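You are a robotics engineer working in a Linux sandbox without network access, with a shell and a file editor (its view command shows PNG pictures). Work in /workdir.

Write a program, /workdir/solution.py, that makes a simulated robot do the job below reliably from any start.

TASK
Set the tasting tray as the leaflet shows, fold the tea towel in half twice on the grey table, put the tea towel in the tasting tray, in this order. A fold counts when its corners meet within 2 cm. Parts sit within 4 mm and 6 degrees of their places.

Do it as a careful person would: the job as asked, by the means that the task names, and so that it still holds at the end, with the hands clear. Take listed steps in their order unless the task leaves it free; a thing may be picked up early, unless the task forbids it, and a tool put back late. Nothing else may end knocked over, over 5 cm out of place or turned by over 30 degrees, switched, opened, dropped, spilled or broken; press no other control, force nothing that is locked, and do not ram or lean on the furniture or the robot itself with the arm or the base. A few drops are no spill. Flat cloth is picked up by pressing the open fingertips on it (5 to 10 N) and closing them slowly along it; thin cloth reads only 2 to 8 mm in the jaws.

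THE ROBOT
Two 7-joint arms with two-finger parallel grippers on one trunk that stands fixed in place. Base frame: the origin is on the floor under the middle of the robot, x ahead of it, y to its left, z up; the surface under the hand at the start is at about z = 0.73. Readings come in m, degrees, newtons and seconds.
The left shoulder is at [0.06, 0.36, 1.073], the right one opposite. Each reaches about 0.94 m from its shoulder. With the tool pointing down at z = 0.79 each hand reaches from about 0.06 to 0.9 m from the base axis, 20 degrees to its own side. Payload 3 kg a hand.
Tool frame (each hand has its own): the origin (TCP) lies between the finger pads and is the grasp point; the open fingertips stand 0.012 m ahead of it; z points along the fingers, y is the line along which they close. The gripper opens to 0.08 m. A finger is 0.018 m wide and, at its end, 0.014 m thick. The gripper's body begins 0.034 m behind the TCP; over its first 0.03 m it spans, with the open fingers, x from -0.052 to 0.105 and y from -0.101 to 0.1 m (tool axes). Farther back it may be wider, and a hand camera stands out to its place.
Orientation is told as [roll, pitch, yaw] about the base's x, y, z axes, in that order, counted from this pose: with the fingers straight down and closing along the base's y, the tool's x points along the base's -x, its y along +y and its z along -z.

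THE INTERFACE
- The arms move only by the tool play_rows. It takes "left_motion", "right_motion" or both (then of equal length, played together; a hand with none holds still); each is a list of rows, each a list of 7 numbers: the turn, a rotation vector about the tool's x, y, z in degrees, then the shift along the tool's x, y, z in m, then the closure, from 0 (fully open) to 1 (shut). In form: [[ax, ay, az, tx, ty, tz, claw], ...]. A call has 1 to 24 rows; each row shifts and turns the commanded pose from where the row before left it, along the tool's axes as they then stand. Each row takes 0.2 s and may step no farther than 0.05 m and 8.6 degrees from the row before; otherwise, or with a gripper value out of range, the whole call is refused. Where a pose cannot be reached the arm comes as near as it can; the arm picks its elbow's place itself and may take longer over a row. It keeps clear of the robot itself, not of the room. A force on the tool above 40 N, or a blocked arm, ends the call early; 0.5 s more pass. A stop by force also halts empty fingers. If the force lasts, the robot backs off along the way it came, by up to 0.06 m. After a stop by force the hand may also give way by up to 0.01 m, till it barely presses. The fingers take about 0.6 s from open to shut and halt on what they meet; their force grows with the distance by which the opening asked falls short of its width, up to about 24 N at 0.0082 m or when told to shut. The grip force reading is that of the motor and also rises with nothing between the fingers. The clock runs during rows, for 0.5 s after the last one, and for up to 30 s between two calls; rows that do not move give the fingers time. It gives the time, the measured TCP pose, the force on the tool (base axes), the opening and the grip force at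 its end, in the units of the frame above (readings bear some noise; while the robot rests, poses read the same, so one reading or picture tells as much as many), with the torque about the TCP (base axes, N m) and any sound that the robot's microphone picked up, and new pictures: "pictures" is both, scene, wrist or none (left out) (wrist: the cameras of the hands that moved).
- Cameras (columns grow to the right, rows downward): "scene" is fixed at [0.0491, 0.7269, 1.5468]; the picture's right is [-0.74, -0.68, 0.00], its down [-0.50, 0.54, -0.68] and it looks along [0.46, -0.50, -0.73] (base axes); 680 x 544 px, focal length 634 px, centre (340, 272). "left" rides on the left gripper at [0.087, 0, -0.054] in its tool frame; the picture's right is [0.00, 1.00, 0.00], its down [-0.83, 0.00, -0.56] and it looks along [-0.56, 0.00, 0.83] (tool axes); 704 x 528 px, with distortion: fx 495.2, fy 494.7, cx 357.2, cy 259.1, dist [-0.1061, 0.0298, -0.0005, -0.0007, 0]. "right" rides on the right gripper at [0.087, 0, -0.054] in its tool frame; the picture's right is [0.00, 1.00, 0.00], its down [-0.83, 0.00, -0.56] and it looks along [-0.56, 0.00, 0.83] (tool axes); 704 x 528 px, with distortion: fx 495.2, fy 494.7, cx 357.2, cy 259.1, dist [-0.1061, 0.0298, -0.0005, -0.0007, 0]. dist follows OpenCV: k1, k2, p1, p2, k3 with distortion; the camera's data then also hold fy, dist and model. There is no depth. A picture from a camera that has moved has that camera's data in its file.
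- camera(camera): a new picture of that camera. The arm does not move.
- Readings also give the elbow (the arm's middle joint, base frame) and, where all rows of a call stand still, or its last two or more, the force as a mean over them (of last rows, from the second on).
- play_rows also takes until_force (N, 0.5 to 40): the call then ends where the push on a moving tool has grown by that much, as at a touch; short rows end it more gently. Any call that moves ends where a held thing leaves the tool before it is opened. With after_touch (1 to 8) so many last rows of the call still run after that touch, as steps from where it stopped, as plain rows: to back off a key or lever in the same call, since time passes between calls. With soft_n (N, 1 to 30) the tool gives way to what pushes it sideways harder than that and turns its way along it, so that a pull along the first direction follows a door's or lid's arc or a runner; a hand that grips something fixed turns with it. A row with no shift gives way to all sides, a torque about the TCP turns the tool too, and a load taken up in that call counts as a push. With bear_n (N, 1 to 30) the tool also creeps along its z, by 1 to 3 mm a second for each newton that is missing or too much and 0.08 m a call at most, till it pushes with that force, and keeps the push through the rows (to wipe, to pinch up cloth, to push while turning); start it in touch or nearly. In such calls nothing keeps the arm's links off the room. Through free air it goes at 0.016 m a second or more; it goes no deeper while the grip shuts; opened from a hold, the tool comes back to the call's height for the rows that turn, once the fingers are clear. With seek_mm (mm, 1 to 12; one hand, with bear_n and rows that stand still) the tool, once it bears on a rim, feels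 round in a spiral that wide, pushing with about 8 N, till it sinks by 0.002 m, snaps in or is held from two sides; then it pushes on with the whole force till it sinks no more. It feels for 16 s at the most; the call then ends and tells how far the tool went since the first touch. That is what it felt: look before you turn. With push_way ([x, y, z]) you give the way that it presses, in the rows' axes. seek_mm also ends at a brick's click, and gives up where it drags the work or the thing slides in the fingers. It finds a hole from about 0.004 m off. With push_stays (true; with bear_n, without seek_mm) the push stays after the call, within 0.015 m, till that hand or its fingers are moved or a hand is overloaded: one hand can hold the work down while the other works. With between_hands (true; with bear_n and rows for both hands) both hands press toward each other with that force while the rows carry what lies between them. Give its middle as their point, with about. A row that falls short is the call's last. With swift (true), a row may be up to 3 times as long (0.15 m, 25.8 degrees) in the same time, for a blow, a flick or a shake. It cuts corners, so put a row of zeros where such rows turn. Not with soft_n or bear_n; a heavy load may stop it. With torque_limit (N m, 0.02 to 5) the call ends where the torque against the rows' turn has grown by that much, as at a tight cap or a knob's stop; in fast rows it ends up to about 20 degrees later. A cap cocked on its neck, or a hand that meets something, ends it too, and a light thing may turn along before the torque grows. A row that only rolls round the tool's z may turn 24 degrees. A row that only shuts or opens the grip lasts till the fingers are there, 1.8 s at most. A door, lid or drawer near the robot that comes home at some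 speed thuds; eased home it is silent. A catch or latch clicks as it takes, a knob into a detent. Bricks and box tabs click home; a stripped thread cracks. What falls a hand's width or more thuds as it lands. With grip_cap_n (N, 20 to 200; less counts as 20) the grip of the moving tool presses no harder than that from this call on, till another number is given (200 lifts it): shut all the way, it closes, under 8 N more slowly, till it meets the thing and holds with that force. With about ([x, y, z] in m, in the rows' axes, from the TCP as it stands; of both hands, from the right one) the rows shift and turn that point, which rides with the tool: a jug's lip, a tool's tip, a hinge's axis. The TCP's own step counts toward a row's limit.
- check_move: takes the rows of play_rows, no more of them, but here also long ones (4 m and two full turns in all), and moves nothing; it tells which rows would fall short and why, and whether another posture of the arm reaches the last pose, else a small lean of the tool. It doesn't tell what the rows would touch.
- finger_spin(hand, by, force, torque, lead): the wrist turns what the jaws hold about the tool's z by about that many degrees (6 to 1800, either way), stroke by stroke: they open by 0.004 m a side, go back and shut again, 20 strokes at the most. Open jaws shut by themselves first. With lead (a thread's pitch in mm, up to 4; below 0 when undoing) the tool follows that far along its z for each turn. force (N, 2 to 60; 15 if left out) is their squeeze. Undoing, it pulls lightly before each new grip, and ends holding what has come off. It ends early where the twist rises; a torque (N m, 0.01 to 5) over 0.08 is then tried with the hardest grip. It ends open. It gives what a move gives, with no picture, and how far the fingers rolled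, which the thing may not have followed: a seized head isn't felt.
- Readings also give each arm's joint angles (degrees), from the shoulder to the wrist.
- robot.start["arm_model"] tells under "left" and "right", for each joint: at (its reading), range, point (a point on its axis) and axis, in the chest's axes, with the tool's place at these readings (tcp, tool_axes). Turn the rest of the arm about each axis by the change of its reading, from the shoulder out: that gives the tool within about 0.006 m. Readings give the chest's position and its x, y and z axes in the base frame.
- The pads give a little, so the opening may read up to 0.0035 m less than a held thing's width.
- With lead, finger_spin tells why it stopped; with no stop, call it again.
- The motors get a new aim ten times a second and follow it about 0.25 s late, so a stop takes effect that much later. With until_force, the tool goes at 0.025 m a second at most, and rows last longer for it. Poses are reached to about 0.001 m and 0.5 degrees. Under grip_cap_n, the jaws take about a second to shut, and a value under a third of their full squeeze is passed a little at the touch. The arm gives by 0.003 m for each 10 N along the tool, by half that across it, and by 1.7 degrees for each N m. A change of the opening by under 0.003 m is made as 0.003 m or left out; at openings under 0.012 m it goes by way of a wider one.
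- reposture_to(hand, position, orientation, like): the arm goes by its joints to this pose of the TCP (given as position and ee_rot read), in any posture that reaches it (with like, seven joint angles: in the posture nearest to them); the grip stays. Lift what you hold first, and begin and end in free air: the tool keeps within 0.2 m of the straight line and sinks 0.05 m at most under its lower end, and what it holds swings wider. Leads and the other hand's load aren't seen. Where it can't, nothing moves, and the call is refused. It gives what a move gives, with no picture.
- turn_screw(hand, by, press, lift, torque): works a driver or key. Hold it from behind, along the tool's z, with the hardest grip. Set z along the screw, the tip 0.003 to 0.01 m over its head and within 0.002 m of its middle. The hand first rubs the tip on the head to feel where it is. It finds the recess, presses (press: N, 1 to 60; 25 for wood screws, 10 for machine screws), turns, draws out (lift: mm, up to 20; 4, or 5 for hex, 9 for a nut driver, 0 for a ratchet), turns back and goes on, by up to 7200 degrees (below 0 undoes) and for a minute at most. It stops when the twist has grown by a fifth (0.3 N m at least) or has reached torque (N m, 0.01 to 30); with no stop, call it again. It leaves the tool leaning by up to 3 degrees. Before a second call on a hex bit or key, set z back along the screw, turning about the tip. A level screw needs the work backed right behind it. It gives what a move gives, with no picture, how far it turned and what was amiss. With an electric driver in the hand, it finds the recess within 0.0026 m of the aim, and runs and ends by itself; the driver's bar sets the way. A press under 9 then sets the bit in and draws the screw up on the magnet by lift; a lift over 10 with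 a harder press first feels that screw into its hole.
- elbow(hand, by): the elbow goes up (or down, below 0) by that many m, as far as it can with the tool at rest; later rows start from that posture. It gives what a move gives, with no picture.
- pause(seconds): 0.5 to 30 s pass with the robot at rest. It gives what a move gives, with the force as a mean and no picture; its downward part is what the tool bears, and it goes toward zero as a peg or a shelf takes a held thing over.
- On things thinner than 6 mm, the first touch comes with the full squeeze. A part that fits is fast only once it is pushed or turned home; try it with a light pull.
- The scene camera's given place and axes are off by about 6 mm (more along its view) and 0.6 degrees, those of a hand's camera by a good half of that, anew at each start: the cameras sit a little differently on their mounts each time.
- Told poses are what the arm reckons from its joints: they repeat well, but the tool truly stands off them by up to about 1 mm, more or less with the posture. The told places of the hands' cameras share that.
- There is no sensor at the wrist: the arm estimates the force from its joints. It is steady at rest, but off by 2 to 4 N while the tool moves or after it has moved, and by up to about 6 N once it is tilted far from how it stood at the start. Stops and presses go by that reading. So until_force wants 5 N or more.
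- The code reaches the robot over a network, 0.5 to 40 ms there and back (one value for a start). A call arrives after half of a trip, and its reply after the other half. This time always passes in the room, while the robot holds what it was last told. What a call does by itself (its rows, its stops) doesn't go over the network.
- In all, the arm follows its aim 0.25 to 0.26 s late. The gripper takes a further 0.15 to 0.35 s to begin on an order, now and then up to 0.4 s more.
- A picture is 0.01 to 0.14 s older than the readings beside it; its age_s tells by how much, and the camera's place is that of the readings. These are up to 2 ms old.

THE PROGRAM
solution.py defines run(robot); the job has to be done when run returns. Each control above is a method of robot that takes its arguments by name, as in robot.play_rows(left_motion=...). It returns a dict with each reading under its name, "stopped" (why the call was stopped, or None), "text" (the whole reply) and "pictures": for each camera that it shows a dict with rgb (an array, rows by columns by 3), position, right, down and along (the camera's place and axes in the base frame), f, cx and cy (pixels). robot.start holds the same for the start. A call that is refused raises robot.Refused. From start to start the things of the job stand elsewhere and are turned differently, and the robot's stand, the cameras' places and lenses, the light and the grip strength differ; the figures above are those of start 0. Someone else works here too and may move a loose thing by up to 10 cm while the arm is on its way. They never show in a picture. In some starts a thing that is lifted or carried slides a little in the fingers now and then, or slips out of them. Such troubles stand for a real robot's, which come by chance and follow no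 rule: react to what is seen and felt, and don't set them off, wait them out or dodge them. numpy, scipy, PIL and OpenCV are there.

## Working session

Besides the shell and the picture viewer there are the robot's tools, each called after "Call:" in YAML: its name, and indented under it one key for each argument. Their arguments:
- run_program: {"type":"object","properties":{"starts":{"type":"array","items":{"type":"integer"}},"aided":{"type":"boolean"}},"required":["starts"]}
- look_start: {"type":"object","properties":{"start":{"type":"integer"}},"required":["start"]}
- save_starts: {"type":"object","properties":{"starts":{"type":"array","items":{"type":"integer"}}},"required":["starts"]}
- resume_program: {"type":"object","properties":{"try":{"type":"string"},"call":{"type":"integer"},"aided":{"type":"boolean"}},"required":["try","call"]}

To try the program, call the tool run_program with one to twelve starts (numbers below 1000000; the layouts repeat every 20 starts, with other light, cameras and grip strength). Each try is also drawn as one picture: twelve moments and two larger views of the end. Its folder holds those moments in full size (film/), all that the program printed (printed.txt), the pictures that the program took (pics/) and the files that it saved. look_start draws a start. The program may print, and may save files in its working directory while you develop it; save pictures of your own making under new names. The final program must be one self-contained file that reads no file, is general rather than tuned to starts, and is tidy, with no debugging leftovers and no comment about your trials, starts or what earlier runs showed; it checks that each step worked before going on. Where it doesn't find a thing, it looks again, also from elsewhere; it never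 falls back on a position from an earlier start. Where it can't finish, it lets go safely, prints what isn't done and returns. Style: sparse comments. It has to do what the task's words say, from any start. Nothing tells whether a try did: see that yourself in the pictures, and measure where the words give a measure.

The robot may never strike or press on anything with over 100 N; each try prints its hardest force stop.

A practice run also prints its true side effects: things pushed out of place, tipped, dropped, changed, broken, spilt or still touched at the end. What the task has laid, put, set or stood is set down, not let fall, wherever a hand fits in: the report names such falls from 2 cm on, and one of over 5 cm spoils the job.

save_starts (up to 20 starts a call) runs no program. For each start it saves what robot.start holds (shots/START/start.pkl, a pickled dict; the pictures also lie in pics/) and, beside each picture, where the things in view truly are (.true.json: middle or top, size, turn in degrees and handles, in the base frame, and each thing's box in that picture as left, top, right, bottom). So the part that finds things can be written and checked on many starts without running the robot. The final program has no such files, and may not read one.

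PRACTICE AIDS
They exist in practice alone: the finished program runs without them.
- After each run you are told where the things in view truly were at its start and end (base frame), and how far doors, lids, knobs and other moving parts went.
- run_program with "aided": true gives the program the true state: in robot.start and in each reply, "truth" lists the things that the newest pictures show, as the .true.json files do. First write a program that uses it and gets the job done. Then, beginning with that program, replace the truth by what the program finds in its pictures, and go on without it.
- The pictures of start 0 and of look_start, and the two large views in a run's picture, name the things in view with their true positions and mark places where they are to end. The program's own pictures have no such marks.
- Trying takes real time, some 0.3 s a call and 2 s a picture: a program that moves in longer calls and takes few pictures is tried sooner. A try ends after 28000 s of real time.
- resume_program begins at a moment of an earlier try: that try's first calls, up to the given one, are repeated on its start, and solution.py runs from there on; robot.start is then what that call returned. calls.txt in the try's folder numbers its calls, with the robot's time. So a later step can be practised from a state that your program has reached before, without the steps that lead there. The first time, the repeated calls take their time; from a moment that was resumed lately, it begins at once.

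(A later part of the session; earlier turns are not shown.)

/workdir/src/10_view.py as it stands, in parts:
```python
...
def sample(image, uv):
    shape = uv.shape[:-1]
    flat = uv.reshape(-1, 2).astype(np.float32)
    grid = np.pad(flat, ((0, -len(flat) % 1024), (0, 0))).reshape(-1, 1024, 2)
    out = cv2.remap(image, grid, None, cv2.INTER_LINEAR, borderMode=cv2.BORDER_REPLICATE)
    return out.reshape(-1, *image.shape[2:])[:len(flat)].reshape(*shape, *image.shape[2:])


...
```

```bash
cd /workdir && cat src/40_tray.py dev/dbg.py dev/r1.py dev/t3.py
```

```text
# ---------------------------------------------------------------- setting the tray

SEARCH = [np.zeros(2)] + [r * way(a) for r, first in ((0.0016, 0), (0.003, 30)) for a in range(first, 360, 60)]


def frame(point, axes):
    return np.r_[np.c_[axes, point], [[0, 0, 0, 1]]]


def as_pose(matrix):
    return np.r_[matrix[:3, 3], Rotation.from_matrix(matrix[:3, :3]).as_rotvec()]


def part_points(part):
    return outline([(h, part.radius) for h in (0, part.height / 2, part.height)], count=12)[0]


def grasp_pose(part, foot, yaw, lean):
    """The tool's pose with its pads on the upper end of the part."""
    axes = tool(yaw, lean)
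    height = part.tips + 0.012 * np.cos(np.radians(lean)) + 0.008 * abs(np.sin(np.radians(lean)))
    middle = min(height - 0.003, (part.tips + part.height) / 2)
    return foot + UP * middle + axes[:, 2] * (height - middle) / axes[2, 2], axes


class Hold:
    """Where a part sits in the fingers, kept up to date from the hand's camera."""

    def __init__(self, part, hand, view, foot):
        self.part, self.hand = part, hand
        self.towards = heading(view.place - foot)
        self.outline = outline(part.face + part.sides, self.towards, 62, 90)
        self.seat = np.linalg.inv(frame(view.tcp, view.axes)) @ frame(foot, np.eye(3))
        self.level = np.linalg.inv(frame(np.zeros(3), view.axes)) @ frame(np.zeros(3), spin(self.towards))
        start = self.best_of(view, np.linspace(-0.006, 0.006, 13), np.linspace(-0.003, 0.003, 7), [0], [0])
        shift, self.share = self.fit(view, start, [0.004, 0.004, 1e-6, 1e-5])
        self.seat = self.moved(shift)
        self.bias = self.fit(view, np.zeros(4), [0.004, 0.004, 0.004, 0.1])[0]

    def moved(self, v):
        """The seat after a slide (towards the camera, sideways, up) and a swing between the pads."""
        swing = frame(self.level[:3, :3] @ v[:3], Rotation.from_rotvec([0, v[3], 0]).as_matrix())
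        return swing @ self.seat

    def fit(self, view, start, slack):
        hand = frame(view.tcp, view.axes)
        return fit_outline(view, *self.outline, lambda v: as_pose(hand @ self.moved(v)), start, slack, held=True)

    def best_of(self, view, *ranges):
        field = edge_field(view.log, np.ones(view.free.shape, bool), 1.8)
        trials = np.stack(np.meshgrid(*ranges), -1).reshape(-1, 4)
        poses = frame(view.tcp, view.axes) @ np.array([self.moved(v) for v in trials])
        points, tangents = (v[::3] for v in self.outline)
        uv, ahead = (view.project(p @ poses[:, :3, :3].transpose(0, 2, 1) + poses[:, None, :3, 3])
                     for p in (points, points + 0.0005 * tangents))
        across = 2 * np.arctan2(*np.moveaxis(ahead - uv, -1, 0)[::-1])
        score = (sample(field[0], uv) * np.cos(across) - sample(field[1], uv) * np.sin(across)).mean(1)
        return trials[(score - np.abs(trials) @ [2, 2, 2, 0.1]).argmax()]

    def update(self, view):
        now, share = self.fit(view, self.bias, [0.004, 0.004, 0.004, 0.1])
        if share < self.share - 0.12:
            start = self.best_of(view, np.linspace(-0.006, 0.006, 11), [0], np.linspace(-0.016, 0.003, 17),
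                                 np.radians(np.linspace(-24, 24, 21)))
            now, share = max((now, share), self.fit(view, start, [0.004, 0.004, 0.004, 0.1]), key=lambda f: f[1])
        slide = now - self.bias
        note("   hold", np.round(slide * 1e3, 1), round(share, 2), round(self.share, 2))
        if share < 0.4:
            return False
        if abs(slide[2]) > 0.0015 or abs(slide[3]) > 0.025:
            self.seat = self.moved(slide)
        self.seat = self.moved(self.fit(view, np.zeros(4), [0.004, 0.004, 1e-6, 0.01 if self.part.sides else 1e-5])[0])
        return True

    def load(self):
        return part_points(self.part) @ self.seat[:3, :3].T + self.seat[:3, 3]

    def pose_for(self, foot, yaw):
        """The tool's pose that stands the part upright on this point."""
        upright = self.seat[:3, :3].T
        axes = spin(yaw - heading(upright[:, 1]) + 90) @ upright
        return foot - axes @ self.seat[:3, 3], axes

    def mask(self, view):
        corners = view.project(self.load() * 1.05 @ view.axes.T + view.tcp, True)
        cv2.fillConvexPoly(view.free, cv2.convexHull(corners.astype(np.int32)), 0)


class TraySetter:
    def __init__(self, bench):
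        self.bench, self.arms = bench, bench.arms

    def survey(self, wanted):
        """Look over the table until the wanted part is found."""
        bench = self.bench
        spots = [(0.12, 0.27), (0.08, 0.33), (0.14, 0.05), (0.1, 0.48), (0.0, 0.2), (0.22, 0.25), (0.1, -0.15)]
        views = []
        bench.loose.pop(wanted, None)
        for spot in spots:
            views.append(bench.look_at("right", at(bench.tray.spot(*spot)), 0.5, 12 * (len(views) % 2), 30 - 18 * (len(views) % 2)))
            bench.note_borders(views[-1])
            self.note_parts(views[-2:])
            missing = [p for p in LEAFLET_ORDER if bench.foot_of(p) is None]
            if bench.leaflet and wanted not in missing and (not missing or len(views) >= 4):
                return
        if wanted not in bench.loose:
            raise Trouble(f"the {wanted.name} was not found")

    def note_parts(self, views):
        bench = self.bench
        grid = Grid(bench.tray.row - [0.2, 0.3], bench.tray.row + [0.42, 0.7], 0.001)
        taken = [bench.foot_of(p) for p in bench.seated]
        found = {}
        for part in LEAFLET_ORDER:
            if part in bench.seated:
                continue
            for score, xy, _ in spot_part(views[-1], part, grid, count=4):
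                if score > (0.55 if part.colour in (is_grey, is_green) else 0.3) and all(dist(xy, t) > 0.028 for t in taken):
                    if part.colour is is_grey and BASKET not in bench.seated and CUP not in bench.seated:
                        score = self.agreement(views, part, xy)
                    found[part] = max(found.get(part, (0.35, None)), (score, xy), key=lambda f: f[0])
        bench.loose.update({part: at(xy) for part, (_, xy) in found.items() if xy is not None})
        note("  parts", {p.name: (round(s, 2), None if xy is None else xy.round(3).tolist()) for p, (s, xy) in found.items()})

    @staticmethod
    def agreement(views, part, xy):
        """Cup and basket have the same rim; only at its true height does it coincide in two views."""
        if len(views) < 2:
            return 0.0
        (a, here, _), (b, there, _) = (spot_part(v, part, Grid.around(xy, 0.045, 0.0005), count=1)[0] for v in views)
        here, there = (fit_level(v, part.face, at(p))[0] for v, p in zip(views, (here, there)))
        return float(ramp(min(a, b), 0.2, 0.45) * ramp(dist(here, there), 0.0035, 0.0005))

    def stance(self, hand, part, foot, lean, width, without):
        """The best turn of the hand at this place: (cost, yaw)."""
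        body, options = hand_points(width), []
        for yaw in range(-100, 101, 10):
            point, axes = grasp_pose(part, foot, yaw, lean)
            gap = self.bench.room(body @ axes.T + point, without)
            effort = max(strain(hand, point, axes), strain(hand, point + 0.07 * UP, axes))
            options.append((ramp(gap, 0.016, 0.004) + 10 * ramp(gap, 0.004, -0.02) + effort ** 2
                            + 10 * ramp(effort, 0.85, 1.2) + abs(yaw) / 300, yaw))
        return min(options)

    def plan(self, hand, part, goal):
        """(cost, lean, yaw to take it, yaw to put it down); the lean stays, so the part stays upright."""
        foot, options = self.bench.loose[part], []
        for lean in (0, 10, -10, 18, -18, 26):
            take = self.stance(hand, part, foot, lean, min(part.grip + 0.022, 0.08), [part])
            put = self.stance(hand, part, goal, lean, part.grip + 0.012, [part, part.under, part.under and part.under.under])
            options.append((take[0] + put[0] + abs(lean) / 40, lean, take[1], put[1]))
        return min(options)

    def take(self, hand, part, lean, yaw):
        bench, arms = self.bench, self.arms
        arms.opening[hand] = min(part.grip + 0.022, 0.08)
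        point, axes = grasp_pose(part, bench.loose[part], yaw, lean)
        bench.travel(hand, point + 0.075 * UP, axes, margin=0.02)
        view = arms.look(hand)
        score, xy, _ = spot_part(view, part, Grid.around(bench.loose[part], 0.05, 0.0007), count=1)[0]
        foot, share = fit_level(view, part.face, at(xy), part.sides, 0.01)
        note("  close", part.name, round(score, 2), round(share, 2), foot.round(4))
        if score < 0.3 or share < 0.5 or dist(xy, bench.loose[part]) > 0.012 or abs(foot[2] - TABLE) > 0.007:
            raise Trouble(f"the {part.name} is not where it was")
        foot = fit_level(view, part.face, at(xy), part.sides)[0]
        point = grasp_pose(part, foot, yaw, lean)[0]
        stopped = arms.move(hand, np.r_[point[:2], TABLE + part.height + 0.022], axes, 0.025)
        score, xy, _ = spot_part(arms.look(hand), part, Grid.around(foot, 0.04, 0.0007), count=1)[0]
        if stopped or score < 0.15 or dist(xy, foot) > 0.005:
            raise Trouble(f"the {part.name} has moved")
        if arms.move(hand, point, axes, 0.005, until_force=12) or arms.settle(hand, point, axes):
            raise Trouble(f"the fingers met something at the {part.name}")
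        arms.grip([hand], 0.0)
        hold = Hold(part, hand, arms.look(hand), foot)
        note("  grip", arms.width(hand), round(hold.share, 2), (hold.seat[:3, 3] * 1e3).round(1), (hold.bias * 1e3).round(1))
        if abs(arms.width(hand) - part.grip) > 0.004 or hold.share < 0.4:
            raise Trouble(f"the {part.name} is not well in the fingers")
        del bench.loose[part]
        return hold

    def check(self, hold):
        if abs(self.arms.width(hold.hand) - hold.part.grip) > 0.005:
            raise Trouble(f"the {hold.part.name} slipped out")
        view = self.arms.look(hold.hand)
        hold.update(view)
        hold.mask(view)
        return view

    def carry(self, hold, foot, yaw):
        point, axes = hold.pose_for(foot, yaw)
        start = self.arms.point(hold.hand)
        if (hold.load() @ self.arms.axes(hold.hand).T + start)[:, 2].min() < TABLE + 0.008:
            self.arms.move(hold.hand, start + 0.012 * UP, step=0.012)
        self.bench.travel(hold.hand, point, axes, hold.load(), margin=0.007, step=0.03)
        return self.check(hold)

    def sight(self, view, part):
        """The middle of the opening that the part goes into."""
        tray = self.bench.tray
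        if part.under:
            grid = Grid.around(tray.pocket(part.pocket), 0.045, 0.0007)
            score, xy, _ = spot_part(view, part.under, grid, part.under.seat, 1)[0]
            foot, share = fit_level(view, part.under.face, at(xy, part.under.seat))
        else:
            radius = POCKETS[part.pocket][1]
            grid = Grid.around(tray.pocket(part.pocket), radius + 0.016, 0.0007)
            rgb, valid = view.chart(grid, DECK)
            (score, index), = peaks(ring_score(edge_field(np.log(rgb + 8), valid, 0.8), [radius], grid.cell), 1, 1)
            foot, share = fit_level(view, [(DECK, radius)], at(grid.xy(index)))
        note("  sight", round(score, 2), round(share, 2), ((foot[:2] - tray.pocket(part.pocket)) * 1e3).round(1))
        if score < 0.25 or share < 0.5:
            return None
        tray.row = tray.row + foot[:2] - tray.pocket(part.pocket)
        return foot[:2]

    def insert(self, hold, xy, yaw):
        """Try the aim, then a ring round it, until the part sinks in."""
        arms, part, hand = self.arms, hold.part, hold.hand
        arms.move(hand, *hold.pose_for(at(xy, part.entry + 0.014), yaw), step=0.025)
        for offset in SEARCH:
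            self.check(hold)
            above, axes = hold.pose_for(at(xy + offset, part.entry + 0.003), yaw)
            if arms.settle(hand, above, axes, 0.01):
                break
            arms.move(hand, above - 0.007 * UP, axes, 0.0025)
            sunk = above[2] - arms.point(hand)[2] - 0.003
            note("  probe", offset * 1e3, round(sunk * 1e3, 1), arms.force(hand))
            if sunk > 0.0023:
                home = np.r_[arms.point(hand)[:2], above[2] - 0.003 - part.entry + part.seat]
                if arms.point(hand)[2] > home[2] + 0.008:
                    arms.move(hand, home + 0.004 * UP, axes, 0.005, until_force=12)
                arms.move(hand, home - 0.001 * UP, axes, 0.002, until_force=9)
                note("  home", round((arms.point(hand)[2] - home[2]) * 1e3, 1), arms.force(hand))
                if arms.point(hand)[2] < home[2] + 0.002:
                    return
            arms.move(hand, np.r_[arms.point(hand)[:2], above[2]], axes, 0.008)
        raise Trouble(f"the {part.name} does not go in")

    def release(self, hold):
        self.arms.grip([hold.hand], min(hold.part.grip + 0.012, 0.08))
        self.arms.shift([hold.hand], 0.05 * UP, 0.02)

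    def is_seated(self, part):
        bench = self.bench
        goal = at(bench.tray.pocket(part.pocket), part.seat)
        for yaw, pitch in ((0, 15), (-35, 25)):
            view = bench.look_at("right", goal + UP * part.height, 0.18, yaw, pitch)
            score, xy, _ = spot_part(view, part, Grid.around(goal, 0.045, 0.0007), part.seat, 1)[0]
            foot, share = fit_level(view, part.face, at(xy, part.seat), give=0.01)
            note("  seated", part.name, round(score, 2), round(share, 2), ((foot - goal) * 1e3).round(1))
            if score > 0.3 and share > 0.55 and dist(xy, goal) < 0.004 and abs(foot[2] - goal[2]) < 0.0045:
                return True
        return False

    def set_part(self, part):
        bench = self.bench
        self.survey(part)
        goal = at(bench.tray.pocket(part.pocket), part.seat)
        cost, lean, take_yaw, put_yaw = self.plan("right", part, goal)
        note(" plan", part.name, round(cost, 2), lean, take_yaw, put_yaw)
        hold = self.take("right", part, lean, take_yaw)
        aside = way(put_yaw) * (2 * part.radius - 0.005)
        xy = self.sight(self.carry(hold, at(goal[:2] + aside, max(part.entry + 0.018, WALL + 0.01)), put_yaw), part)
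        if xy is None:
            raise Trouble(f"the place for the {part.name} was not seen")
        self.insert(hold, xy, put_yaw)
        self.release(hold)
        bench.seated.append(part)
        if not self.is_seated(part):
            raise Trouble(f"the {part.name} does not sit right")

    def run(self):
        for part in LEAFLET_ORDER:
            self.set_part(part)


import time as _time
_log = open("log.txt", "w", buffering=1)
_t0 = _time.time()
_arms = []
def note(*a):
    print("%4.0f %4.0f" % (_time.time() - _t0, _arms[0].now["time"] if _arms else 0), *a, file=_log)
np.set_printoptions(suppress=True, linewidth=200)
def run(robot):
    bench = Bench(robot); _arms.append(bench.arms)
    try:
        bench.park("left")
        bench.calibrate()
        TraySetter(bench).run()
        bench.park("right")
        note("DONE", bench.near_edge, bench.leaflet)
    except Trouble as t:
        note("TROUBLE", t)
import pickle,sys,time
sys.path.insert(0,'/workdir/dev')
from lib import *
np.set_printoptions(precision=1,suppress=True,linewidth=220)
for s in range(12):
    D=pickle.load(open(f'/workdir/runs/004_start{s}/views.pkl','rb'))
    th={t['name']:t for d in D for t in d[4] if 'centre' in t}
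    V=[View(d[1],d[2],d[3],0.08,np.zeros(6)) for d in D]
    tc=np.array(th['tasting tray']['centre'][:2])
    sc,tr=spot_tray(V[0],Grid((0.2,-0.6),(0.85,0.25),0.001))
    S=[(v,fit_pockets(v,tr)[1]) for v in [V[0]]+V[2:6]]
    m,tr,mis=fit_mount(S,tr,np.zeros(6))
    for v in V: v.mount=m
    low=tr.spot(0,0.12)-[0.22,0]
    e,l=spot_borders(V[1],Grid(low,low+[0.7,0.55],0.001))
    lf=th['tasting tray leaflet']['centre']
    print(s,[len(x) for _,x in S],m*1e3,(tr.row-tc+[0.137,0])*1e3,'%.1f %.2f'%(tr.yaw,mis),'edge',e and np.array([e[0]+e[1]*tc[1]-tc[0],e[1]])*1e3,'leaf',l and np.array([l[0]+l[1]*lf[1]-lf[0],l[1]])*1e3)
    o=[]
    for k,(n,p) in enumerate(zip(['tasting cup','infuser basket','cup lid','sand timer','leaf caddy','caddy lid'],LEAFLET_ORDER)):
        tp=np.array(th[n]['centre'][:2]); v=V[6+k]
        c=spot_part(v,p,Grid.around(tp,0.1,0.0008))[0]
        f,sh=fit_level(v,p.face,at(c[1]),p.sides); g,sh=fit_level(v,p.face,at(c[1]),p.sides,0.01)
        o.append(np.r_[f[:2]-tp,g[2]-TABLE]*1e3)
    print('     ',*o)
```

```bash
cd /workdir && sed -i 's/\[:len(flat)\].reshape(\*shape, \*image.shape\[2:\])/[:len(flat)].reshape(shape + image.shape[2:])/' src/10_view.py && ./mk dev/dbg.py dev/r1.py && time python3 dev/t3.py
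```

```text
0 [3, 3, 3, 3, 3] [-1.6 -2.4 -1.3 -5.7 -2.8  9.2] [ 1.4 -0.3] -0.2 0.38 edge [-229.9    7. ] leaf [-89.  -0.]
      [-0.4 -0.8  2.5] [ 0.2 -1.3  2.2] [ 1.8 -0.1  2. ] [ 1.5 -2.2 -0.8] [ 1.2 -1.7  1.5] [ 1.6 -1.   2.8]
1 [3, 3, 3, 3, 3] [ 1.8 -4.5 -5.1 -3.4  3.7 -2.3] [-1.5  1.3] 0.4 0.14 edge [-230.1   -7. ] leaf [-97.4  -7. ]
      [-3.5  0.8  2.8] [-3.4  0.8  3. ] [-2.1  0.9  2.3] [-2.4  1.  -1.4] [-2.   0.2  1.2] [-1.5  1.   2. ]
2 [3, 3, 3, 3, 3] [ 1.7 -1.   1.8  3.7  3.6 -4.7] [0.4 1.4] 0.2 0.19 edge [-231.   -0.] leaf [-94.1 -84. ]
      [-0.7  0.9  2.7] [-0.6  1.5  2.7] [0.8 1.6 2.7] [-0.3  0.5 -0.6] [-0.   0.8  2.2] [1.  0.8 3. ]
3 [3, 3, 3, 3, 3] [ 1.   0.8 -3.9  1.1 -1.2 -3.5] [ 0.5 -0.3] -0.1 0.24 edge [-230.   -0.] leaf [-93.  -0.]
      [-0.3 -1.   2.9] [-1.1 -0.1  2.4] [ 0.2 -0.6  2.5] [ 0.1 -0.3  0.2] [ 0.5 -0.7  1.3] [ 0.5 -0.8  2.6]
4 [3, 3, 3, 3, 3] [ 2.9  6.8  3.7 -9.3  4.4  0.5] [ 0.9 -1. ] -0.0 0.27 edge [-229.   -0.] leaf [-92.4 -14. ]
      [-0.4 -0.7  3. ] [-0.2 -1.2  2.6] [ 1.3 -1.3  1.8] [ 0.7 -0.4  0. ] [ 1.1 -1.3  1.7] [ 1.4 -1.3  3.1]
5 [3, 3, 3, 3, 3] [ 3.6  3.1  3.9 -0.6 -3.1 -0.4] [0.7 1. ] -0.1 0.13 edge [-229.   -0.] leaf [-92.2  -7. ]
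      [2.2 0.7 2.9] [-0.4  1.2  3.1] [0.7 1.1 1.7] [ 1.2  0.9 -0. ] [1.3 2.  2.6] [1.2 0.4 2.9]
6 [3, 3, 3, 3, 3] [ 0.2  1.5  4.1 -2.7  0.5 -1.8] [-1.  -0.2] 0.1 0.32 edge [-229.1   -7. ] leaf [-94.6  27.9]
      [-2.5 -0.5  3.1] [-1.6 -0.1  2.9] [0.5 0.1 3.2] [-1.3 -0.6 -0. ] [-0.4  0.   2.2] [-1.  -1.   2.4]
7 [3, 2, 2, 1, 1] [  5.   -0.7  -7.6  -0.5 -14.6  -0.2] [-0.2  1. ] -0.6 0.38 edge [-231.2    7. ] leaf [-94.5  -7. ]
      [-0.6  2.5  1. ] [-0.1  2.3  0.8] [-0.4  2.  -0.1] [-1.4  2.4  1.7] [-0.2  1.9 -0.4] [ 0.4  2.4 -0.1]
8 [3, 3, 3, 3, 3] [ 4.5 -1.4  0.   2.1 -0.   1.8] [ 0.4 -0. ] 0.1 0.13 edge [-227.8   -7. ] leaf [-94.1  -7. ]
      [-1.2 -1.3  2.9] [-0.5 -1.2  2. ] [ 0.4 -0.4  2.4] [-0.5 -0.7  1.7] [ 0.6 -0.4  1.6] [ 1.5 -0.9  3.8]
9 [3, 3, 2, 3, 1] [ 1.9  1.9 -5.1 -6.1 -2.4 -1.6] [-0.9  0.3] -0.6 0.27 edge None leaf [-96.6  14. ]
      [-2.3  1.5  2.8] [-1.7  0.8  2.3] [-1.8  1.   2.3] [-0.9  0.5 -0.9] [-0.5  0.8  1.3] [-0.7  0.7  2.2]
10 [3, 3, 3, 3, 3] [ 1.5 -2.3  0.8  0.6 -2.2 -1.3] [-1.6 -0.8] 0.3 0.19 edge [-228.5   -7. ] leaf [-95.  -0.]
      [-2.2 -2.1  2.9] [-2.4 -1.4  2.7] [-1.6 -1.2  2. ] [-1.7 -1.5 -0.4] [-1.  -1.5  1.9] [-1.3 -1.4  3.9]
11 [3, 3, 3, 3, 3] [ -0.6   0.1   3.3 -12.1  -4.   -2.5] [-1.5  1.6] -0.0 0.12 edge None leaf [-95.7  14. ]
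      [ 33.2 -91.6   2.4] [-0.3  1.   2.7] [0.5 0.3 2.9] [-2.2  1.7 -0.5] [-0.2  0.5  1.7] [-0.8  1.1  2.9]
real	0m24.006s
user	0m23.766s
sys	0m0.561s
```

Call:
run_program:
  starts: [0,1,2,3]
  aided: true

```text
start 0: the program ran to its end; ended at 92 s after 98 calls; force stops 0; side effects: tasting cup is still touched; picture: runs/007_start0/film.png
truly, at the start (base frame, m): tasting cup middle [0.674, 0.085, 0.763], turned 1.0 degrees; infuser basket middle [0.557, -0.083, 0.757], turned -113.0 degrees; cup lid middle [0.757, -0.098, 0.743], turned 113.0 degrees; sand timer middle [0.636, -0.038, 0.772], turned -11.0 degrees; leaf caddy middle [0.549, 0.002, 0.753], turned -152.0 degrees; caddy lid middle [0.564, 0.078, 0.742], turned -95.0 degrees; tea towel middle [0.613, 0.258, 0.751], its own corners [[0.491, 0.207, 0.733], [0.583, 0.197, 0.731], [0.695, 0.37, 0.733], [0.676, 0.229, 0.745]], 19% lying open; grey table top [0.73, 0.065, 0.73], turned -90.0 degrees; tasting tray top [0.693, -0.265, 0.736], turned -90.0 degrees; tasting tray middle [0.645, -0.265, 0.744], turned -90.0 degrees; tasting tray leaflet middle [0.913, 0.095, 0.863], turned -90.0 degrees
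truly, at the end (base frame, m): tasting cup middle [0.511, -0.203, 0.78], turned -6.0 degrees; infuser basket middle [0.557, -0.083, 0.757], turned -113.0 degrees; cup lid middle [0.757, -0.098, 0.743], turned 113.0 degrees; sand timer middle [0.636, -0.038, 0.772], turned -11.0 degrees; leaf caddy middle [0.549, 0.002, 0.753], turned -152.0 degrees; caddy lid middle [0.564, 0.078, 0.742], turned -95.0 degrees; tea towel middle [0.613, 0.258, 0.751], its own corners [[0.491, 0.207, 0.733], [0.583, 0.197, 0.731], [0.695, 0.37, 0.733], [0.676, 0.229, 0.745]], 19% lying open; grey table top [0.73, 0.065, 0.73], turned -90.0 degrees; tasting tray top [0.694, -0.267, 0.736], turned -89.0 degrees; tasting tray middle [0.646, -0.267, 0.744], turned -89.0 degrees

start 1: the program ran to its end; ended at 187 s after 177 calls; force stops 0; side effects: none; picture: runs/007_start1/film.png
truly, at the start (base frame, m): tasting cup middle [0.392, -0.214, 0.763], turned -91.0 degrees; infuser basket middle [0.524, -0.198, 0.757], turned 56.0 degrees; cup lid middle [0.631, -0.24, 0.743], turned -111.0 degrees; sand timer middle [0.67, -0.133, 0.772], turned 125.0 degrees; leaf caddy middle [0.41, -0.024, 0.753], turned 70.0 degrees; caddy lid middle [0.506, -0.108, 0.742], turned -112.0 degrees; tea towel middle [0.532, 0.078, 0.75], its own corners [[0.41, 0.096, 0.734], [0.502, 0.036, 0.731], [0.659, 0.137, 0.732], [0.636, 0.188, 0.731]], 25% lying open; grey table top [0.63, -0.085, 0.73], turned -90.0 degrees; tasting tray top [0.593, -0.415, 0.736], turned -90.0 degrees; tasting tray middle [0.545, -0.415, 0.744], turned -90.0 degrees; tasting tray leaflet middle [0.824, -0.085, 0.863], turned -90.0 degrees
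truly, at the end (base frame, m): tasting cup middle [0.41, -0.348, 0.769], turned -97.0 degrees; infuser basket middle [0.409, -0.348, 0.787], turned 57.0 degrees; cup lid middle [0.41, -0.348, 0.821], turned -131.0 degrees; sand timer middle [0.409, -0.423, 0.778], turned 74.0 degrees; leaf caddy middle [0.408, -0.486, 0.759], turned 9.0 degrees; caddy lid middle [0.494, -0.178, 0.742], turned -90.0 degrees; tea towel middle [0.532, 0.078, 0.75], its own corners [[0.41, 0.096, 0.734], [0.502, 0.036, 0.731], [0.659, 0.137, 0.732], [0.636, 0.188, 0.731]], 25% lying open; grey table top [0.63, -0.085, 0.73], turned -90.0 degrees; tasting tray middle [0.546, -0.414, 0.744], turned -90.0 degrees; tasting tray leaflet middle [0.824, -0.085, 0.863], turned -90.0 degrees

start 2: the program ran to its end; ended at 129 s after 112 calls; force stops 0; side effects: none; picture: runs/007_start2/film.png
truly, at the start (base frame, m): tasting cup middle [0.591, -0.124, 0.763], turned 106.0 degrees; infuser basket middle [0.585, -0.244, 0.757], turned -173.0 degrees; cup lid middle [0.668, -0.221, 0.743], turned -82.0 degrees; sand timer middle [0.457, -0.152, 0.772], turned -125.0 degrees; leaf caddy middle [0.452, -0.245, 0.753], turned 80.0 degrees; caddy lid middle [0.496, -0.057, 0.742], turned 42.0 degrees; tea towel middle [0.597, 0.173, 0.752], its own corners [[0.471, 0.181, 0.732], [0.557, 0.123, 0.731], [0.762, 0.204, 0.731], [0.654, 0.121, 0.766]], 19% lying open; grey table top [0.68, -0.085, 0.73], turned -90.0 degrees; tasting tray top [0.643, -0.415, 0.736], turned -90.0 degrees; tasting tray middle [0.595, -0.415, 0.744], turned -90.0 degrees; tasting tray leaflet middle [0.867, -0.07, 0.863], turned -86.0 degrees
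truly, at the end (base frame, m): tasting cup middle [0.459, -0.349, 0.769], turned 107.0 degrees; infuser basket middle [0.461, -0.349, 0.787], turned -173.0 degrees; cup lid middle [0.461, -0.349, 0.821], turned -81.0 degrees; sand timer middle [0.458, -0.423, 0.778], turned -175.0 degrees; leaf caddy middle [0.452, -0.245, 0.753], turned 80.0 degrees; caddy lid middle [0.496, -0.057, 0.742], turned 42.0 degrees; tea towel middle [0.597, 0.173, 0.752], its own corners [[0.471, 0.181, 0.732], [0.557, 0.123, 0.731], [0.762, 0.204, 0.731], [0.654, 0.121, 0.766]], 19% lying open; grey table top [0.68, -0.085, 0.73], turned -90.0 degrees; tasting tray top [0.643, -0.415, 0.736], turned -90.0 degrees; tasting tray middle [0.595, -0.415, 0.744], turned -90.0 degrees

start 3: the program ran to its end; ended at 127 s after 115 calls; force stops 0; side effects: none; picture: runs/007_start3/film.png
truly, at the start (base frame, m): tasting cup middle [0.478, -0.13, 0.763], turned -100.0 degrees; infuser basket middle [0.587, -0.091, 0.757], turned 41.0 degrees; cup lid middle [0.709, 0.056, 0.743], turned 77.0 degrees; sand timer middle [0.71, -0.126, 0.772], turned -134.0 degrees; leaf caddy middle [0.485, -0.044, 0.753], turned -141.0 degrees; caddy lid middle [0.51, 0.06, 0.742], turned -75.0 degrees; tea towel middle [0.586, 0.281, 0.752], its own corners [[0.465, 0.27, 0.732], [0.576, 0.24, 0.731], [0.716, 0.368, 0.732], [0.685, 0.277, 0.766]], 19% lying open; grey table top [0.68, 0.015, 0.73], turned -90.0 degrees; tasting tray top [0.643, -0.315, 0.736], turned -90.0 degrees; tasting tray middle [0.595, -0.315, 0.744], turned -90.0 degrees; tasting tray leaflet middle [0.868, 0.018, 0.863], turned -90.0 degrees
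truly, at the end (base frame, m): tasting cup middle [0.461, -0.248, 0.769], turned -121.0 degrees; infuser basket middle [0.461, -0.247, 0.787], turned 40.0 degrees; cup lid middle [0.461, -0.246, 0.821], turned 77.0 degrees; sand timer middle [0.461, -0.322, 0.778], turned 175.0 degrees; leaf caddy middle [0.485, -0.044, 0.753], turned -141.0 degrees; caddy lid middle [0.51, 0.06, 0.742], turned -75.0 degrees; tea towel middle [0.586, 0.281, 0.752], its own corners [[0.465, 0.27, 0.732], [0.576, 0.24, 0.731], [0.716, 0.368, 0.732], [0.685, 0.277, 0.766]], 19% lying open; grey table top [0.68, 0.015, 0.73], turned -90.0 degrees; tasting tray top [0.645, -0.315, 0.736], turned -90.0 degrees; tasting tray middle [0.597, -0.315, 0.744], turned -90.0 degrees
```

```bash
cd /workdir && for s in 0 1 2 3; do echo == $s; cut -c1-230 runs/007_start$s/log.txt; done
```

```text
== 0
  10   13 mount [-1.2 -1.7 -1.6 -4.  -3.   3.9] Tray(row=array([ 0.50924184, -0.26546033]), yaw=np.float64(0.007681926876216767)) 0.16813675715654697 [3, 3, 3, 3]
  15   16   parts {'cup': (0.35, None), 'basket': (0.35, None), 'cup lid': (0.82, [0.758, -0.098]), 'sand timer': (0.89, [0.635, -0.038]), 'caddy': (0.9, [0.549, 0.002]), 'caddy lid': (0.93, [0.566, 0.078])}
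  20   19   parts {'cup': (0.81, [0.677, 0.086]), 'basket': (1.0, [0.559, -0.082]), 'cup lid': (0.59, [0.758, -0.099]), 'sand timer': (0.88, [0.635, -0.038]), 'caddy': (0.84, [0.55, 0.002]), 'caddy lid': (0.91, [0.565, 0.078])}
  20   19  plan cup 0.3 -10 10 0
  23   24   close cup 0.89 0.96 [0.6732 0.0844 0.7328]
  28   31   grip 0.0587 0.76 [12.3 -1.1 59.6] [-2.3 -0.1 -1.2 -4.1]
  34   36    hold [ 0.2 -0.4  0.2 -0.1] 0.97 0.76
  34   36   sight 0.48 0.95 [0.6 0.6]
  35   38    hold [ 1.5  0.2  0.4 13.6] 0.96 0.76
  37   40   probe [0. 0.] 0.2 [-1.6 -2.   1.7]
  39   41    hold [ 1.   0.4  0.5 25.1] 0.91 0.76
  41   43   probe [1.6 0. ] -2.5 [-5.  -2.6 15.1]
  43   44    hold [ 1.1 -0.1  0.   7.4] 0.92 0.76
  46   48   probe [0.8        1.38564065] -1.4 [-5.4 -4.6 16.8]
  48   48    hold [  1.2   0.    0.4 -21.8] 0.93 0.76
  51   52   probe [-0.8         1.38564065] -0.9 [-3.9 -4.7  8.1]
  52   53    hold [  1.4  -0.    0.6 -35.2] 0.97 0.76
  56   56   probe [-1.6  0. ] 3.4 [-2.9  0.2  1.7]
  57   58   home 6.7 [ 0.  -0.1 -0.8]
  58   58    hold [  1.5   0.1   0.3 -25.7] 0.95 0.76
  61   61   probe [-0.8        -1.38564065] 2.3 [-0.9  1.   2.2]
  63   62    hold [ 0.7 -0.4  0.1 19.5] 0.97 0.76
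  65   64   probe [ 0.8        -1.38564065] 2.4 [-1.8 -0.3  2.5]
  66   65   home 7.4 [ 1.1 -0.1  0.3]
  68   66    hold [ 1.   0.2  0.4 35.6] 0.93 0.76
  70   69   probe [2.59807621 1.5       ] -2.6 [-5.2 -4.1 16.1]
  71   70    hold [0.9 0.  0.  2. ] 0.95 0.76
  74   73   probe [0. 3.] 3.7 [-9.3 -2.7 14.6]
  75   74   home 6.3 [-1.3 -0.7  0.4]
  77   75    hold [  2.1   0.    0.6 -17.7] 0.93 0.76
  78   77   probe [-2.59807621  1.5       ] 3.3 [ 1.2 -0.7  3.3]
  79   78   home 4.9 [-0.8  0.  -0.5]
  81   79    hold [ 0.8 -0.2  0.3 84.6] 0.92 0.76
  83   82   probe [-2.59807621 -1.5       ] -2.0 [-1.   0.7  9.7]
  84   82    hold [ 1.  -0.1  0.3 19.3] 0.93 0.76
  87   86   probe [-0. -3.] -1.9 [-4.2  4.1 18.4]
  88   86    hold [ 1.5 -0.1  0.3 63.1] 0.91 0.76
  91   90   probe [ 2.59807621 -1.5       ] 5.0 [-2.1  2.1  8. ]
  92   91   home 5.0 [-1.5  0.6  1.4]
  93   92 TROUBLE the cup does not go in
== 1
  10   13 mount [ 2.  -4.5 -5.1 -4.5  3.   0.9] Tray(row=array([ 0.40638123, -0.41380196]), yaw=np.float64(0.19796632974458403)) 0.17218855408245698 [3, 3, 3, 3]
  16   16   parts {'cup': (0.35, None), 'basket': (0.35, None), 'cup lid': (0.86, [0.628, -0.239]), 'sand timer': (0.9, [0.665, -0.132]), 'caddy': (0.91, [0.407, -0.023]), 'caddy lid': (0.95, [0.504, -0.107])}
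  21   20   parts {'cup': (0.82, [0.39, -0.213]), 'basket': (1.0, [0.521, -0.196]), 'cup lid': (0.86, [0.63, -0.24]), 'sand timer': (0.87, [0.666, -0.132]), 'caddy': (0.89, [0.408, -0.023]), 'caddy lid': (0.94, [0.503, -0.108])}
  21   20  plan cup 0.22 0 0 0
  24   24   close cup 0.9 1.0 [ 0.3875 -0.2129  0.7331]
  30   31   grip 0.0585 0.93 [ 1.4 -0.2 60.3] [ 0.3 -0.   0.5 -7.2]
  34   34    hold [ 0.  -0.2 -1.7  1.7] 0.94 0.93
  34   34   sight 0.73 1.0 [ 0. -0.]
  36   36    hold [ 0.6 -0.   0.5  1.3] 0.91 0.93
  38   38   probe [0. 0.] 3.4 [-0.5  1.  -0.1]
  39   39   home 6.5 [-1.4  2.1  1.9]
  40   40    hold [ 0.3 -0.   0.2  0.8] 0.91 0.93
  42   42   probe [1.6 0. ] -1.2 [-4.3 -0.1 12. ]
  44   42    hold [ 0.3  0.2  0.6 -0.5] 0.94 0.93
  47   46   probe [0.8        1.38564065] 1.3 [0.3 0.2 0.9]
  49   47    hold [ 0.9 -0.1  0.5  4.4] 0.93 0.93
  52   49   probe [-0.8         1.38564065] 4.2 [ 1.7  2.1 -1.2]
  53   51   home 1.4 [ 0.3 -0.9  2.9]
  56   54   seated cup 0.8 0.99 [-0.1  1.1  3.7]
  59   56   parts {'basket': (0.92, [0.523, -0.196]), 'cup lid': (0.86, [0.629, -0.239]), 'sand timer': (0.9, [0.665, -0.132]), 'caddy': (0.92, [0.407, -0.023]), 'caddy lid': (0.96, [0.503, -0.107])}
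  59   56  plan basket 0.17 0 0 0
  62   61   close basket 0.83 0.9 [ 0.5199 -0.1972  0.733 ]
  66   66   grip 0.0578 0.74 [ 0.8  0.5 54.7] [ 0.8  0.   0.8 -2.3]
  69   69    hold [-2.3 -0.3 -2.4 15.4] 0.7 0.74
  69   69   sight 0.7 0.93 [1.  0.9]
  71   70    hold [ 0.7  0.1  0.5 -4.4] 0.73 0.74
  73   72   probe [0. 0.] 4.3 [ 0.3  3.  -1. ]
  75   75   home -0.6 [-1.8  1.4  0.2]
  77   79   seated basket 0.79 0.98 [-1.3  0.3  2.8]
  81   81   parts {'cup lid': (0.88, [0.628, -0.238]), 'sand timer': (0.9, [0.665, -0.131]), 'caddy': (0.93, [0.407, -0.023]), 'caddy lid': (0.96, [0.504, -0.106])}
  81   81  plan cup lid 0.21 0 20 0
  83   85   close cup lid 0.9 0.76 [ 0.6282 -0.2395  0.7317]
  88   91   grip 0.015 0.94 [-2.   0.6 24.2] [ 0.   0.  -0.1 22.7]
  91   94    hold [ 0.2  0.5 -0.3  4.1] 0.94 0.94
  91   94   sight 0.74 0.93 [-1. -0.]
  93   95    hold [  1.1  -0.1   0.5 104.4] 0.85 0.94
  94   97   probe [0. 0.] 4.1 [ 0.5  3.1 -0.4]
  95   98   home 0.9 [0.  0.6 2. ]
  99  102   seated cup lid 0.93 0.83 [-0.2  0.4  1.8]
 102  104   parts {'sand timer': (0.92, [0.665, -0.132]), 'caddy': (0.92, [0.407, -0.023]), 'caddy lid': (0.96, [0.504, -0.107])}
 102  104  plan sand timer 0.36 0 0 -50
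 105  107   close sand timer 0.89 0.73 [ 0.6652 -0.1316  0.7324]
 110  114   grip 0.0306 0.94 [-0.6  0.2 81.5] [  3.4  -0.    2.9 -23.1]
 115  119    hold [  1.1   1.   -4.  -10.1] 0.92 0.94
 115  119   sight 0.84 0.97 [ 0.9 -0.4]
 117  121    hold [-0.3 -0.1 -0.3  6.5] 0.91 0.94
 120  124   probe [0. 0.] 4.1 [-0.3  1.5 -0.1]
 121  126   home 2.2 [0.3 1.3 0.2]
 122  126    hold [-0.8 -0.2 -0.9 12.6] 0.92 0.94
 124  128   probe [1.6 0. ] -2.2 [-4.   2.3 16.2]
 125  129    hold [-0.9 -0.1 -0.6  7.1] 0.91 0.94
 128  132   probe [0.8        1.38564065] -1.4 [-1.9  1.2 18.2]
 130  133    hold [ -0.2   0.3   0.1 -24.7] 0.92 0.94
 134  137   probe [-0.8         1.38564065] 4.1 [-2.5  2.9  1.7]
 135  138   home 1.9 [-2.9  1.8  7.2]
 138  143   seated sand timer 0.76 0.99 [-2.8 -0.4  7.2]
 140  145   seated sand timer 0.85 0.96 [ 0.7 -1.1  0. ]
 142  148   parts {'caddy': (0.93, [0.407, -0.023]), 'caddy lid': (0.95, [0.503, -0.107])}
 142  148  plan caddy 0.53 10 0 -60
 145  151   close caddy 0.87 0.95 [ 0.4073 -0.0234  0.7318]
 149  156   grip 0.038 0.9 [-6.8 -0.1 42.6] [  1.2   0.    1.6 -14.5]
 156  164    hold [-0.8  1.1 -0.8  5.3] 0.95 0.9
 156  164   sight 0.95 0.99 [-0.3  0.5]
 158  165    hold [-1.2  0.  -1.1 14.1] 0.96 0.9
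 159  167   probe [0. 0.] 3.7 [ 0.9 -1.8  0. ]
 160  168   home -0.5 [-1.8  0.4  0.5]
 164  173   seated caddy 0.84 0.99 [-1.4  0.3  2.6]
 166  176   parts {'caddy lid': (0.96, [0.505, -0.107])}
 167  176  plan caddy lid 0.25 0 0 70
 169  179   close caddy lid 0.96 0.84 [ 0.503  -0.1069  0.7335]
 173  183   grip 0.0129 0.5 [-3.3  0.  23.5] [-5.4  0.2 -5.  88.4]
 175  187 TROUBLE the right hand did not arrive (stopped in row 9 (right hand): the held thing left the tool; the commanded pose is now the measured one)
== 2
  10   14 mount [ 1.3 -1.4  1.9  1.8  2.9  0.8] Tray(row=array([ 0.45838658, -0.41390445]), yaw=np.float64(-0.06415543598260046)) 0.08039398326546063 [3, 3, 3, 3]
  15   18   parts {'cup': (0.35, None), 'basket': (0.35, None), 'cup lid': (0.89, [0.667, -0.221]), 'sand timer': (0.93, [0.456, -0.152]), 'caddy': (0.91, [0.451, -0.245]), 'caddy lid': (0.97, [0.496, -0.056])}
  19   22   parts {'cup': (0.94, [0.592, -0.125]), 'basket': (1.0, [0.584, -0.243]), 'cup lid': (0.86, [0.668, -0.222]), 'sand timer': (0.94, [0.455, -0.152]), 'caddy': (0.88, [0.452, -0.245]), 'caddy lid': (0.95, [0.496, -0.057])
  19   22  plan cup 0.0 0 0 0
  22   27   close cup 0.93 0.99 [ 0.5896 -0.1236  0.7329]
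  27   34   grip 0.058 0.85 [ 0.6  1.  61. ] [-0.2 -0.  -0.1 -2. ]
  32   38    hold [-0.   0.  -0.1  1.7] 0.86 0.85
  32   38   sight 0.67 1.0 [0.2 0.3]
  34   39    hold [ 0.2 -0.1  0.1  3.5] 0.87 0.85
  36   41   probe [0. 0.] 3.9 [ 0.3  0.  -0.7]
  38   43   home 1.8 [ 1.4 -1.2  1.5]
  41   46   seated cup 0.9 1.0 [-0.6 -0.   4. ]
  46   49   parts {'basket': (0.81, [0.586, -0.244]), 'cup lid': (0.88, [0.668, -0.221]), 'sand timer': (0.93, [0.456, -0.152]), 'caddy': (0.92, [0.452, -0.245]), 'caddy lid': (0.96, [0.496, -0.057])}
  46   49  plan basket 0.08 0 0 0
  49   53   close basket 0.76 0.83 [ 0.5835 -0.2431  0.7327]
  54   58   grip 0.058 0.72 [ 1.3  1.4 55.2] [ 0.7  0.   0.8 -2.3]
  57   61    hold [-0.7  0.5 -0.6  4.4] 0.72 0.72
  57   61   sight 0.57 0.59 [ 1.7 -0.1]
  59   63    hold [-0.8  0.1 -0.4  0.2] 0.74 0.72
  60   65   probe [0. 0.] 4.0 [ 0.8 -0.5 -0.1]
  63   68   home -0.2 [1.7 0.5 1.4]
  66   72   seated basket 0.66 0.92 [-0.4 -0.   3. ]
  69   74   parts {'cup lid': (0.9, [0.669, -0.221]), 'sand timer': (0.94, [0.456, -0.152]), 'caddy': (0.92, [0.451, -0.245]), 'caddy lid': (0.97, [0.496, -0.056])}
  69   74  plan cup lid 0.0 0 0 0
  71   78   close cup lid 0.87 0.75 [ 0.6672 -0.2202  0.7318]
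  76   84   grip 0.0152 0.95 [-1.3  1.  24.5] [ 0.  -0.  -0.  12.9]
  79   88    hold [-0.4 -0.1 -0.3  1.8] 1.0 0.95
  79   88   sight 0.59 0.95 [ 0.2 -0. ]
  81   89    hold [-0.3  0.   0.1  5.3] 0.99 0.95
  84   93   probe [0. 0.] 1.6 [ 1.3 -1.2  6.2]
  86   94    hold [ 0.3  0.3  0.1 27.6] 1.0 0.95
  88   97   probe [1.6 0. ] 4.5 [ 0.1 -0.7 -0.4]
  89   98   home -0.3 [ 2.4 -0.8  0.3]
  92  102   seated cup lid 0.93 0.91 [ 0.2 -0.2  0.5]
  95  104   parts {'sand timer': (0.94, [0.456, -0.152]), 'caddy': (0.92, [0.451, -0.244]), 'caddy lid': (0.97, [0.496, -0.056])}
  95  104  plan sand timer 0.25 0 0 -50
  98  107   close sand timer 0.93 0.79 [ 0.4574 -0.1517  0.7292]
 102  112   grip 0.0308 0.65 [-0.7  0.5 81.1] [  4.2  -0.2   3.7 -26.6]
 108  118    hold [ 1.2 -0.3  0.6 -3.6] 0.79 0.65
 108  118   sight 0.97 1.0 [-1.8 -0.4]
 109  119    hold [ 0.8 -0.2  0.6 -8.2] 0.82 0.65
 111  121   probe [0. 0.] 3.6 [-0.9  0.7  0.2]
 112  122   home 0.1 [0.7 0.1 3.8]
 115  127   seated sand timer 0.79 0.96 [-3.7 -0.3  7.6]
 117  129   seated sand timer 0.87 0.97 [-1.8  0.9  7.8]
 117  129 TROUBLE the sand timer does not sit right
== 3
  12   13 mount [ 0.9  0.6 -3.8 -0.1 -0.9  0.6] Tray(row=array([ 0.45841609, -0.31537807]), yaw=np.float64(-0.387476646595682)) 0.17305094105623692 [3, 3, 3, 3]
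  18   16   parts {'cup': (0.35, None), 'basket': (0.35, None), 'cup lid': (0.86, [0.709, 0.056]), 'sand timer': (0.89, [0.707, -0.126]), 'caddy': (0.89, [0.485, -0.044]), 'caddy lid': (0.94, [0.51, 0.06])}
  23   20   parts {'cup': (0.99, [0.478, -0.13]), 'basket': (1.0, [0.586, -0.09]), 'cup lid': (0.83, [0.711, 0.056]), 'caddy': (0.86, [0.485, -0.044]), 'caddy lid': (0.94, [0.51, 0.059])}
  23   20  plan cup 0.07 0 20 0
  26   25   close cup 0.87 0.98 [ 0.4769 -0.1315  0.7326]
  31   30   grip 0.0584 0.84 [ 0.9 -0.4 59.9] [-0.2  0.  -0.  -6.5]
  34   33    hold [-0.4 -0.   0.1  2.7] 0.94 0.84
  34   33   sight 0.67 1.0 [-0.4  0.2]
  36   34    hold [ 0.7 -0.1 -0.2  7.2] 0.9 0.84
  39   38   probe [0. 0.] -0.1 [-6.7 -1.6 11.5]
  41   39    hold [-0.4  0.1 -0.6  7.5] 0.93 0.84
  45   42   probe [1.6 0. ] 4.2 [-2.8  0.9 -1.9]
  46   44   home 1.9 [-0.9  0.1 -0.9]
  49   47   seated cup 0.9 1.0 [1.3 0.6 3.8]
  53   50   parts {'basket': (0.82, [0.587, -0.09]), 'cup lid': (0.87, [0.71, 0.055]), 'sand timer': (0.9, [0.708, -0.127]), 'caddy': (0.89, [0.485, -0.044]), 'caddy lid': (0.94, [0.511, 0.06])}
  54   50  plan basket 0.0 0 0 0
  57   54   close basket 0.85 0.89 [ 0.5847 -0.0912  0.7324]
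  62   60   grip 0.0581 0.73 [ 0.3 -0.4 54.5] [ 0.5  0.   0.6 -0.8]
  66   63    hold [-0.9 -0.1 -0.2  2.1] 0.79 0.73
  66   63   sight 0.63 0.98 [2.4 1. ]
  68   64    hold [-0.5  0.2 -1.   1.5] 0.79 0.73
  70   66   probe [0. 0.] 4.0 [ 0.5  0.1 -0.1]
  72   70   home -0.2 [-1.3  0.4  0.6]
  76   73   seated basket 0.71 0.99 [-0.   0.5  2.7]
  79   75   parts {'cup lid': (0.87, [0.709, 0.055]), 'sand timer': (0.9, [0.707, -0.127]), 'caddy': (0.91, [0.485, -0.044]), 'caddy lid': (0.94, [0.51, 0.06])}
  79   75  plan cup lid 0.37 -10 0 0
  82   80   close cup lid 0.8 0.82 [0.7083 0.0557 0.7315]
  86   84   grip 0.0152 1.0 [ 2.7 -1.1 26. ] [-0.6  0.  -0.5  3.3]
  91   89    hold [-0.1 -0.  -0.1  7.6] 1.0 1.0
  91   89   sight 0.58 0.95 [0.8 0.4]
  93   90    hold [ 0.2  0.1 -0.2  5.4] 1.0 1.0
  96   94   probe [0. 0.] 3.3 [0.1 1.  0. ]
  97   95   home -1.6 [ 0.   1.  -0.5]
 101   98   seated cup lid 0.93 0.8 [-1.4  1.2  0.7]
 104  101   parts {'sand timer': (0.91, [0.707, -0.126]), 'caddy': (0.91, [0.485, -0.044]), 'caddy lid': (0.94, [0.51, 0.06])}
 104  101  plan sand timer 0.25 0 0 -50
 107  104   close sand timer 0.81 0.83 [ 0.71   -0.1264  0.7298]
 112  111   grip 0.031 0.71 [-1.1 -0.2 81.1] [  5.5   0.2   5.3 -37. ]
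 117  116    hold [-0.7 -0.5  0.1  1.8] 0.9 0.71
 117  116   sight 0.94 1.0 [-0.3 -1. ]
 118  117    hold [ 0.6 -0.1 -0.2 -3.2] 0.91 0.71
 120  119   probe [0. 0.] 4.3 [ 0.9 -0.4  0.1]
 121  120   home -0.7 [ 0.2 -0.2  0. ]
 124  125   seated sand timer 0.78 0.99 [-3.3 -0.1  8.1]
 126  127   seated sand timer 0.85 0.89 [-0.8  0.7  6.8]
 126  127 TROUBLE the sand timer does not sit right
```

```bash
cd /workdir && ls runs/007_start0 && sed -n 20,48p runs/007_start0/calls.txt | cut -c1-260; cat dev/e5.py
```

```text
calls.txt
film
film.png
log.txt
pics
printed.txt
solution.py
20 28.8 s play_rows
21 30.8 s play_rows
22 30.8 s camera
23 32.0 s play_rows
24 36.4 s play_rows
25 36.5 s camera
26 37.7 s play_rows
27 37.8 s camera
28 38.8 s play_rows
29 39.9 s play_rows
30 40.7 s play_rows
31 40.7 s camera
32 41.5 s play_rows
33 42.3 s play_rows
34 43.4 s play_rows
35 44.2 s play_rows
36 44.2 s camera
37 45.1 s play_rows
38 45.9 s play_rows
39 46.6 s play_rows
40 47.8 s play_rows
41 48.5 s play_rows
42 48.5 s camera
43 49.5 s play_rows
44 50.2 s play_rows
45 51.0 s play_rows
46 52.1 s play_rows
47 52.9 s play_rows
48 52.9 s camera
import pickle
def run(robot):
    A=Arms(robot)
    th={}
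    def upd(r):
        for t in r['truth']:
            if 'centre' in t: th[t['name']]=t
    upd(robot.start)
    log=open('log.txt','w')
    def fine(p,R):
        for _ in range(3):
            A.go(right=(p,R),step=0.02)
            e=A.pos('right')-p
            print('    fine',np.round(e*1e3,1),file=log)
            if np.linalg.norm(e)<0.0003: break
    A.go(left=([0.4,0.45,1.1],ori()),right=([0.45,-0.15,1.08],ori(0,20)),pictures='wrist'); upd(A.last)
    tc=np.array(th['tasting tray']['centre'])
    lean=18 if tc[0]<0.5 else 0
    for n,dz,w,py,yaw in [('leaf caddy',0.004,0.06,-0.072,-60),('sand timer',0.003,0.05,-0.008,0)]:
        c=np.array(th[n]['centre']); top=th[n]['foot_top_z'][1]; R=ori(0,lean)
        g=np.array([c[0],c[1],top-dz])
        A.go(right=([c[0],c[1],0.9],R,1-w/0.08))
        A.go(right=(g,R),step=0.025); fine(g,R)
        A.go(right=(g,R,1),pictures='wrist'); 
        A.go(right=([c[0],c[1],0.92],R),step=0.03,pictures='wrist'); upd(A.last); print(th[n],file=log)
        R=ori(yaw,lean)
        q=np.array([tc[0]-0.137,tc[1]+py,g[2]+0.016])
        A.go(right=([q[0],q[1],0.92],R))
        A.go(right=(q+[0,0,0.015],R),step=0.03,pictures='wrist'); upd(A.last); print(th[n],A.last['right_joint angles'],file=log)
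        for ax in (0,1):
            for d in (-3,-2,-1,0,1,2,3):
                o=np.zeros(3); o[ax]=d*1e-3
                fine(q+o+[0,0,0.002],R)
                f0=np.array(A.last['right_contact_force'])
                A.go(right=(q+o-[0,0,0.003],R),step=0.0025)
                print(n,'xy'[ax],d,np.round((A.pos('right')-q)*1e3,1),np.round(np.array(A.last['right_contact_force'])-f0,1),A.last['stopped'],file=log)
                A.go(right=(A.pos('right')+[0,0,0.005],R),step=0.005)
        fine(q+[0,0,0.002],R)
        A.go(right=(q-[0,0,0.016],R),step=0.001,until_force=7)
        print(n,'floor',np.round((A.pos('right')-q)*1e3,1),A.last['right_contact_force'],A.last['stopped'],file=log)
        A.go(right=(A.pos('right'),R,1-w/0.08))
        A.go(right=([q[0],q[1],0.92],R),step=0.03,pictures='wrist');upd(A.last); print(th[n],file=log)
```

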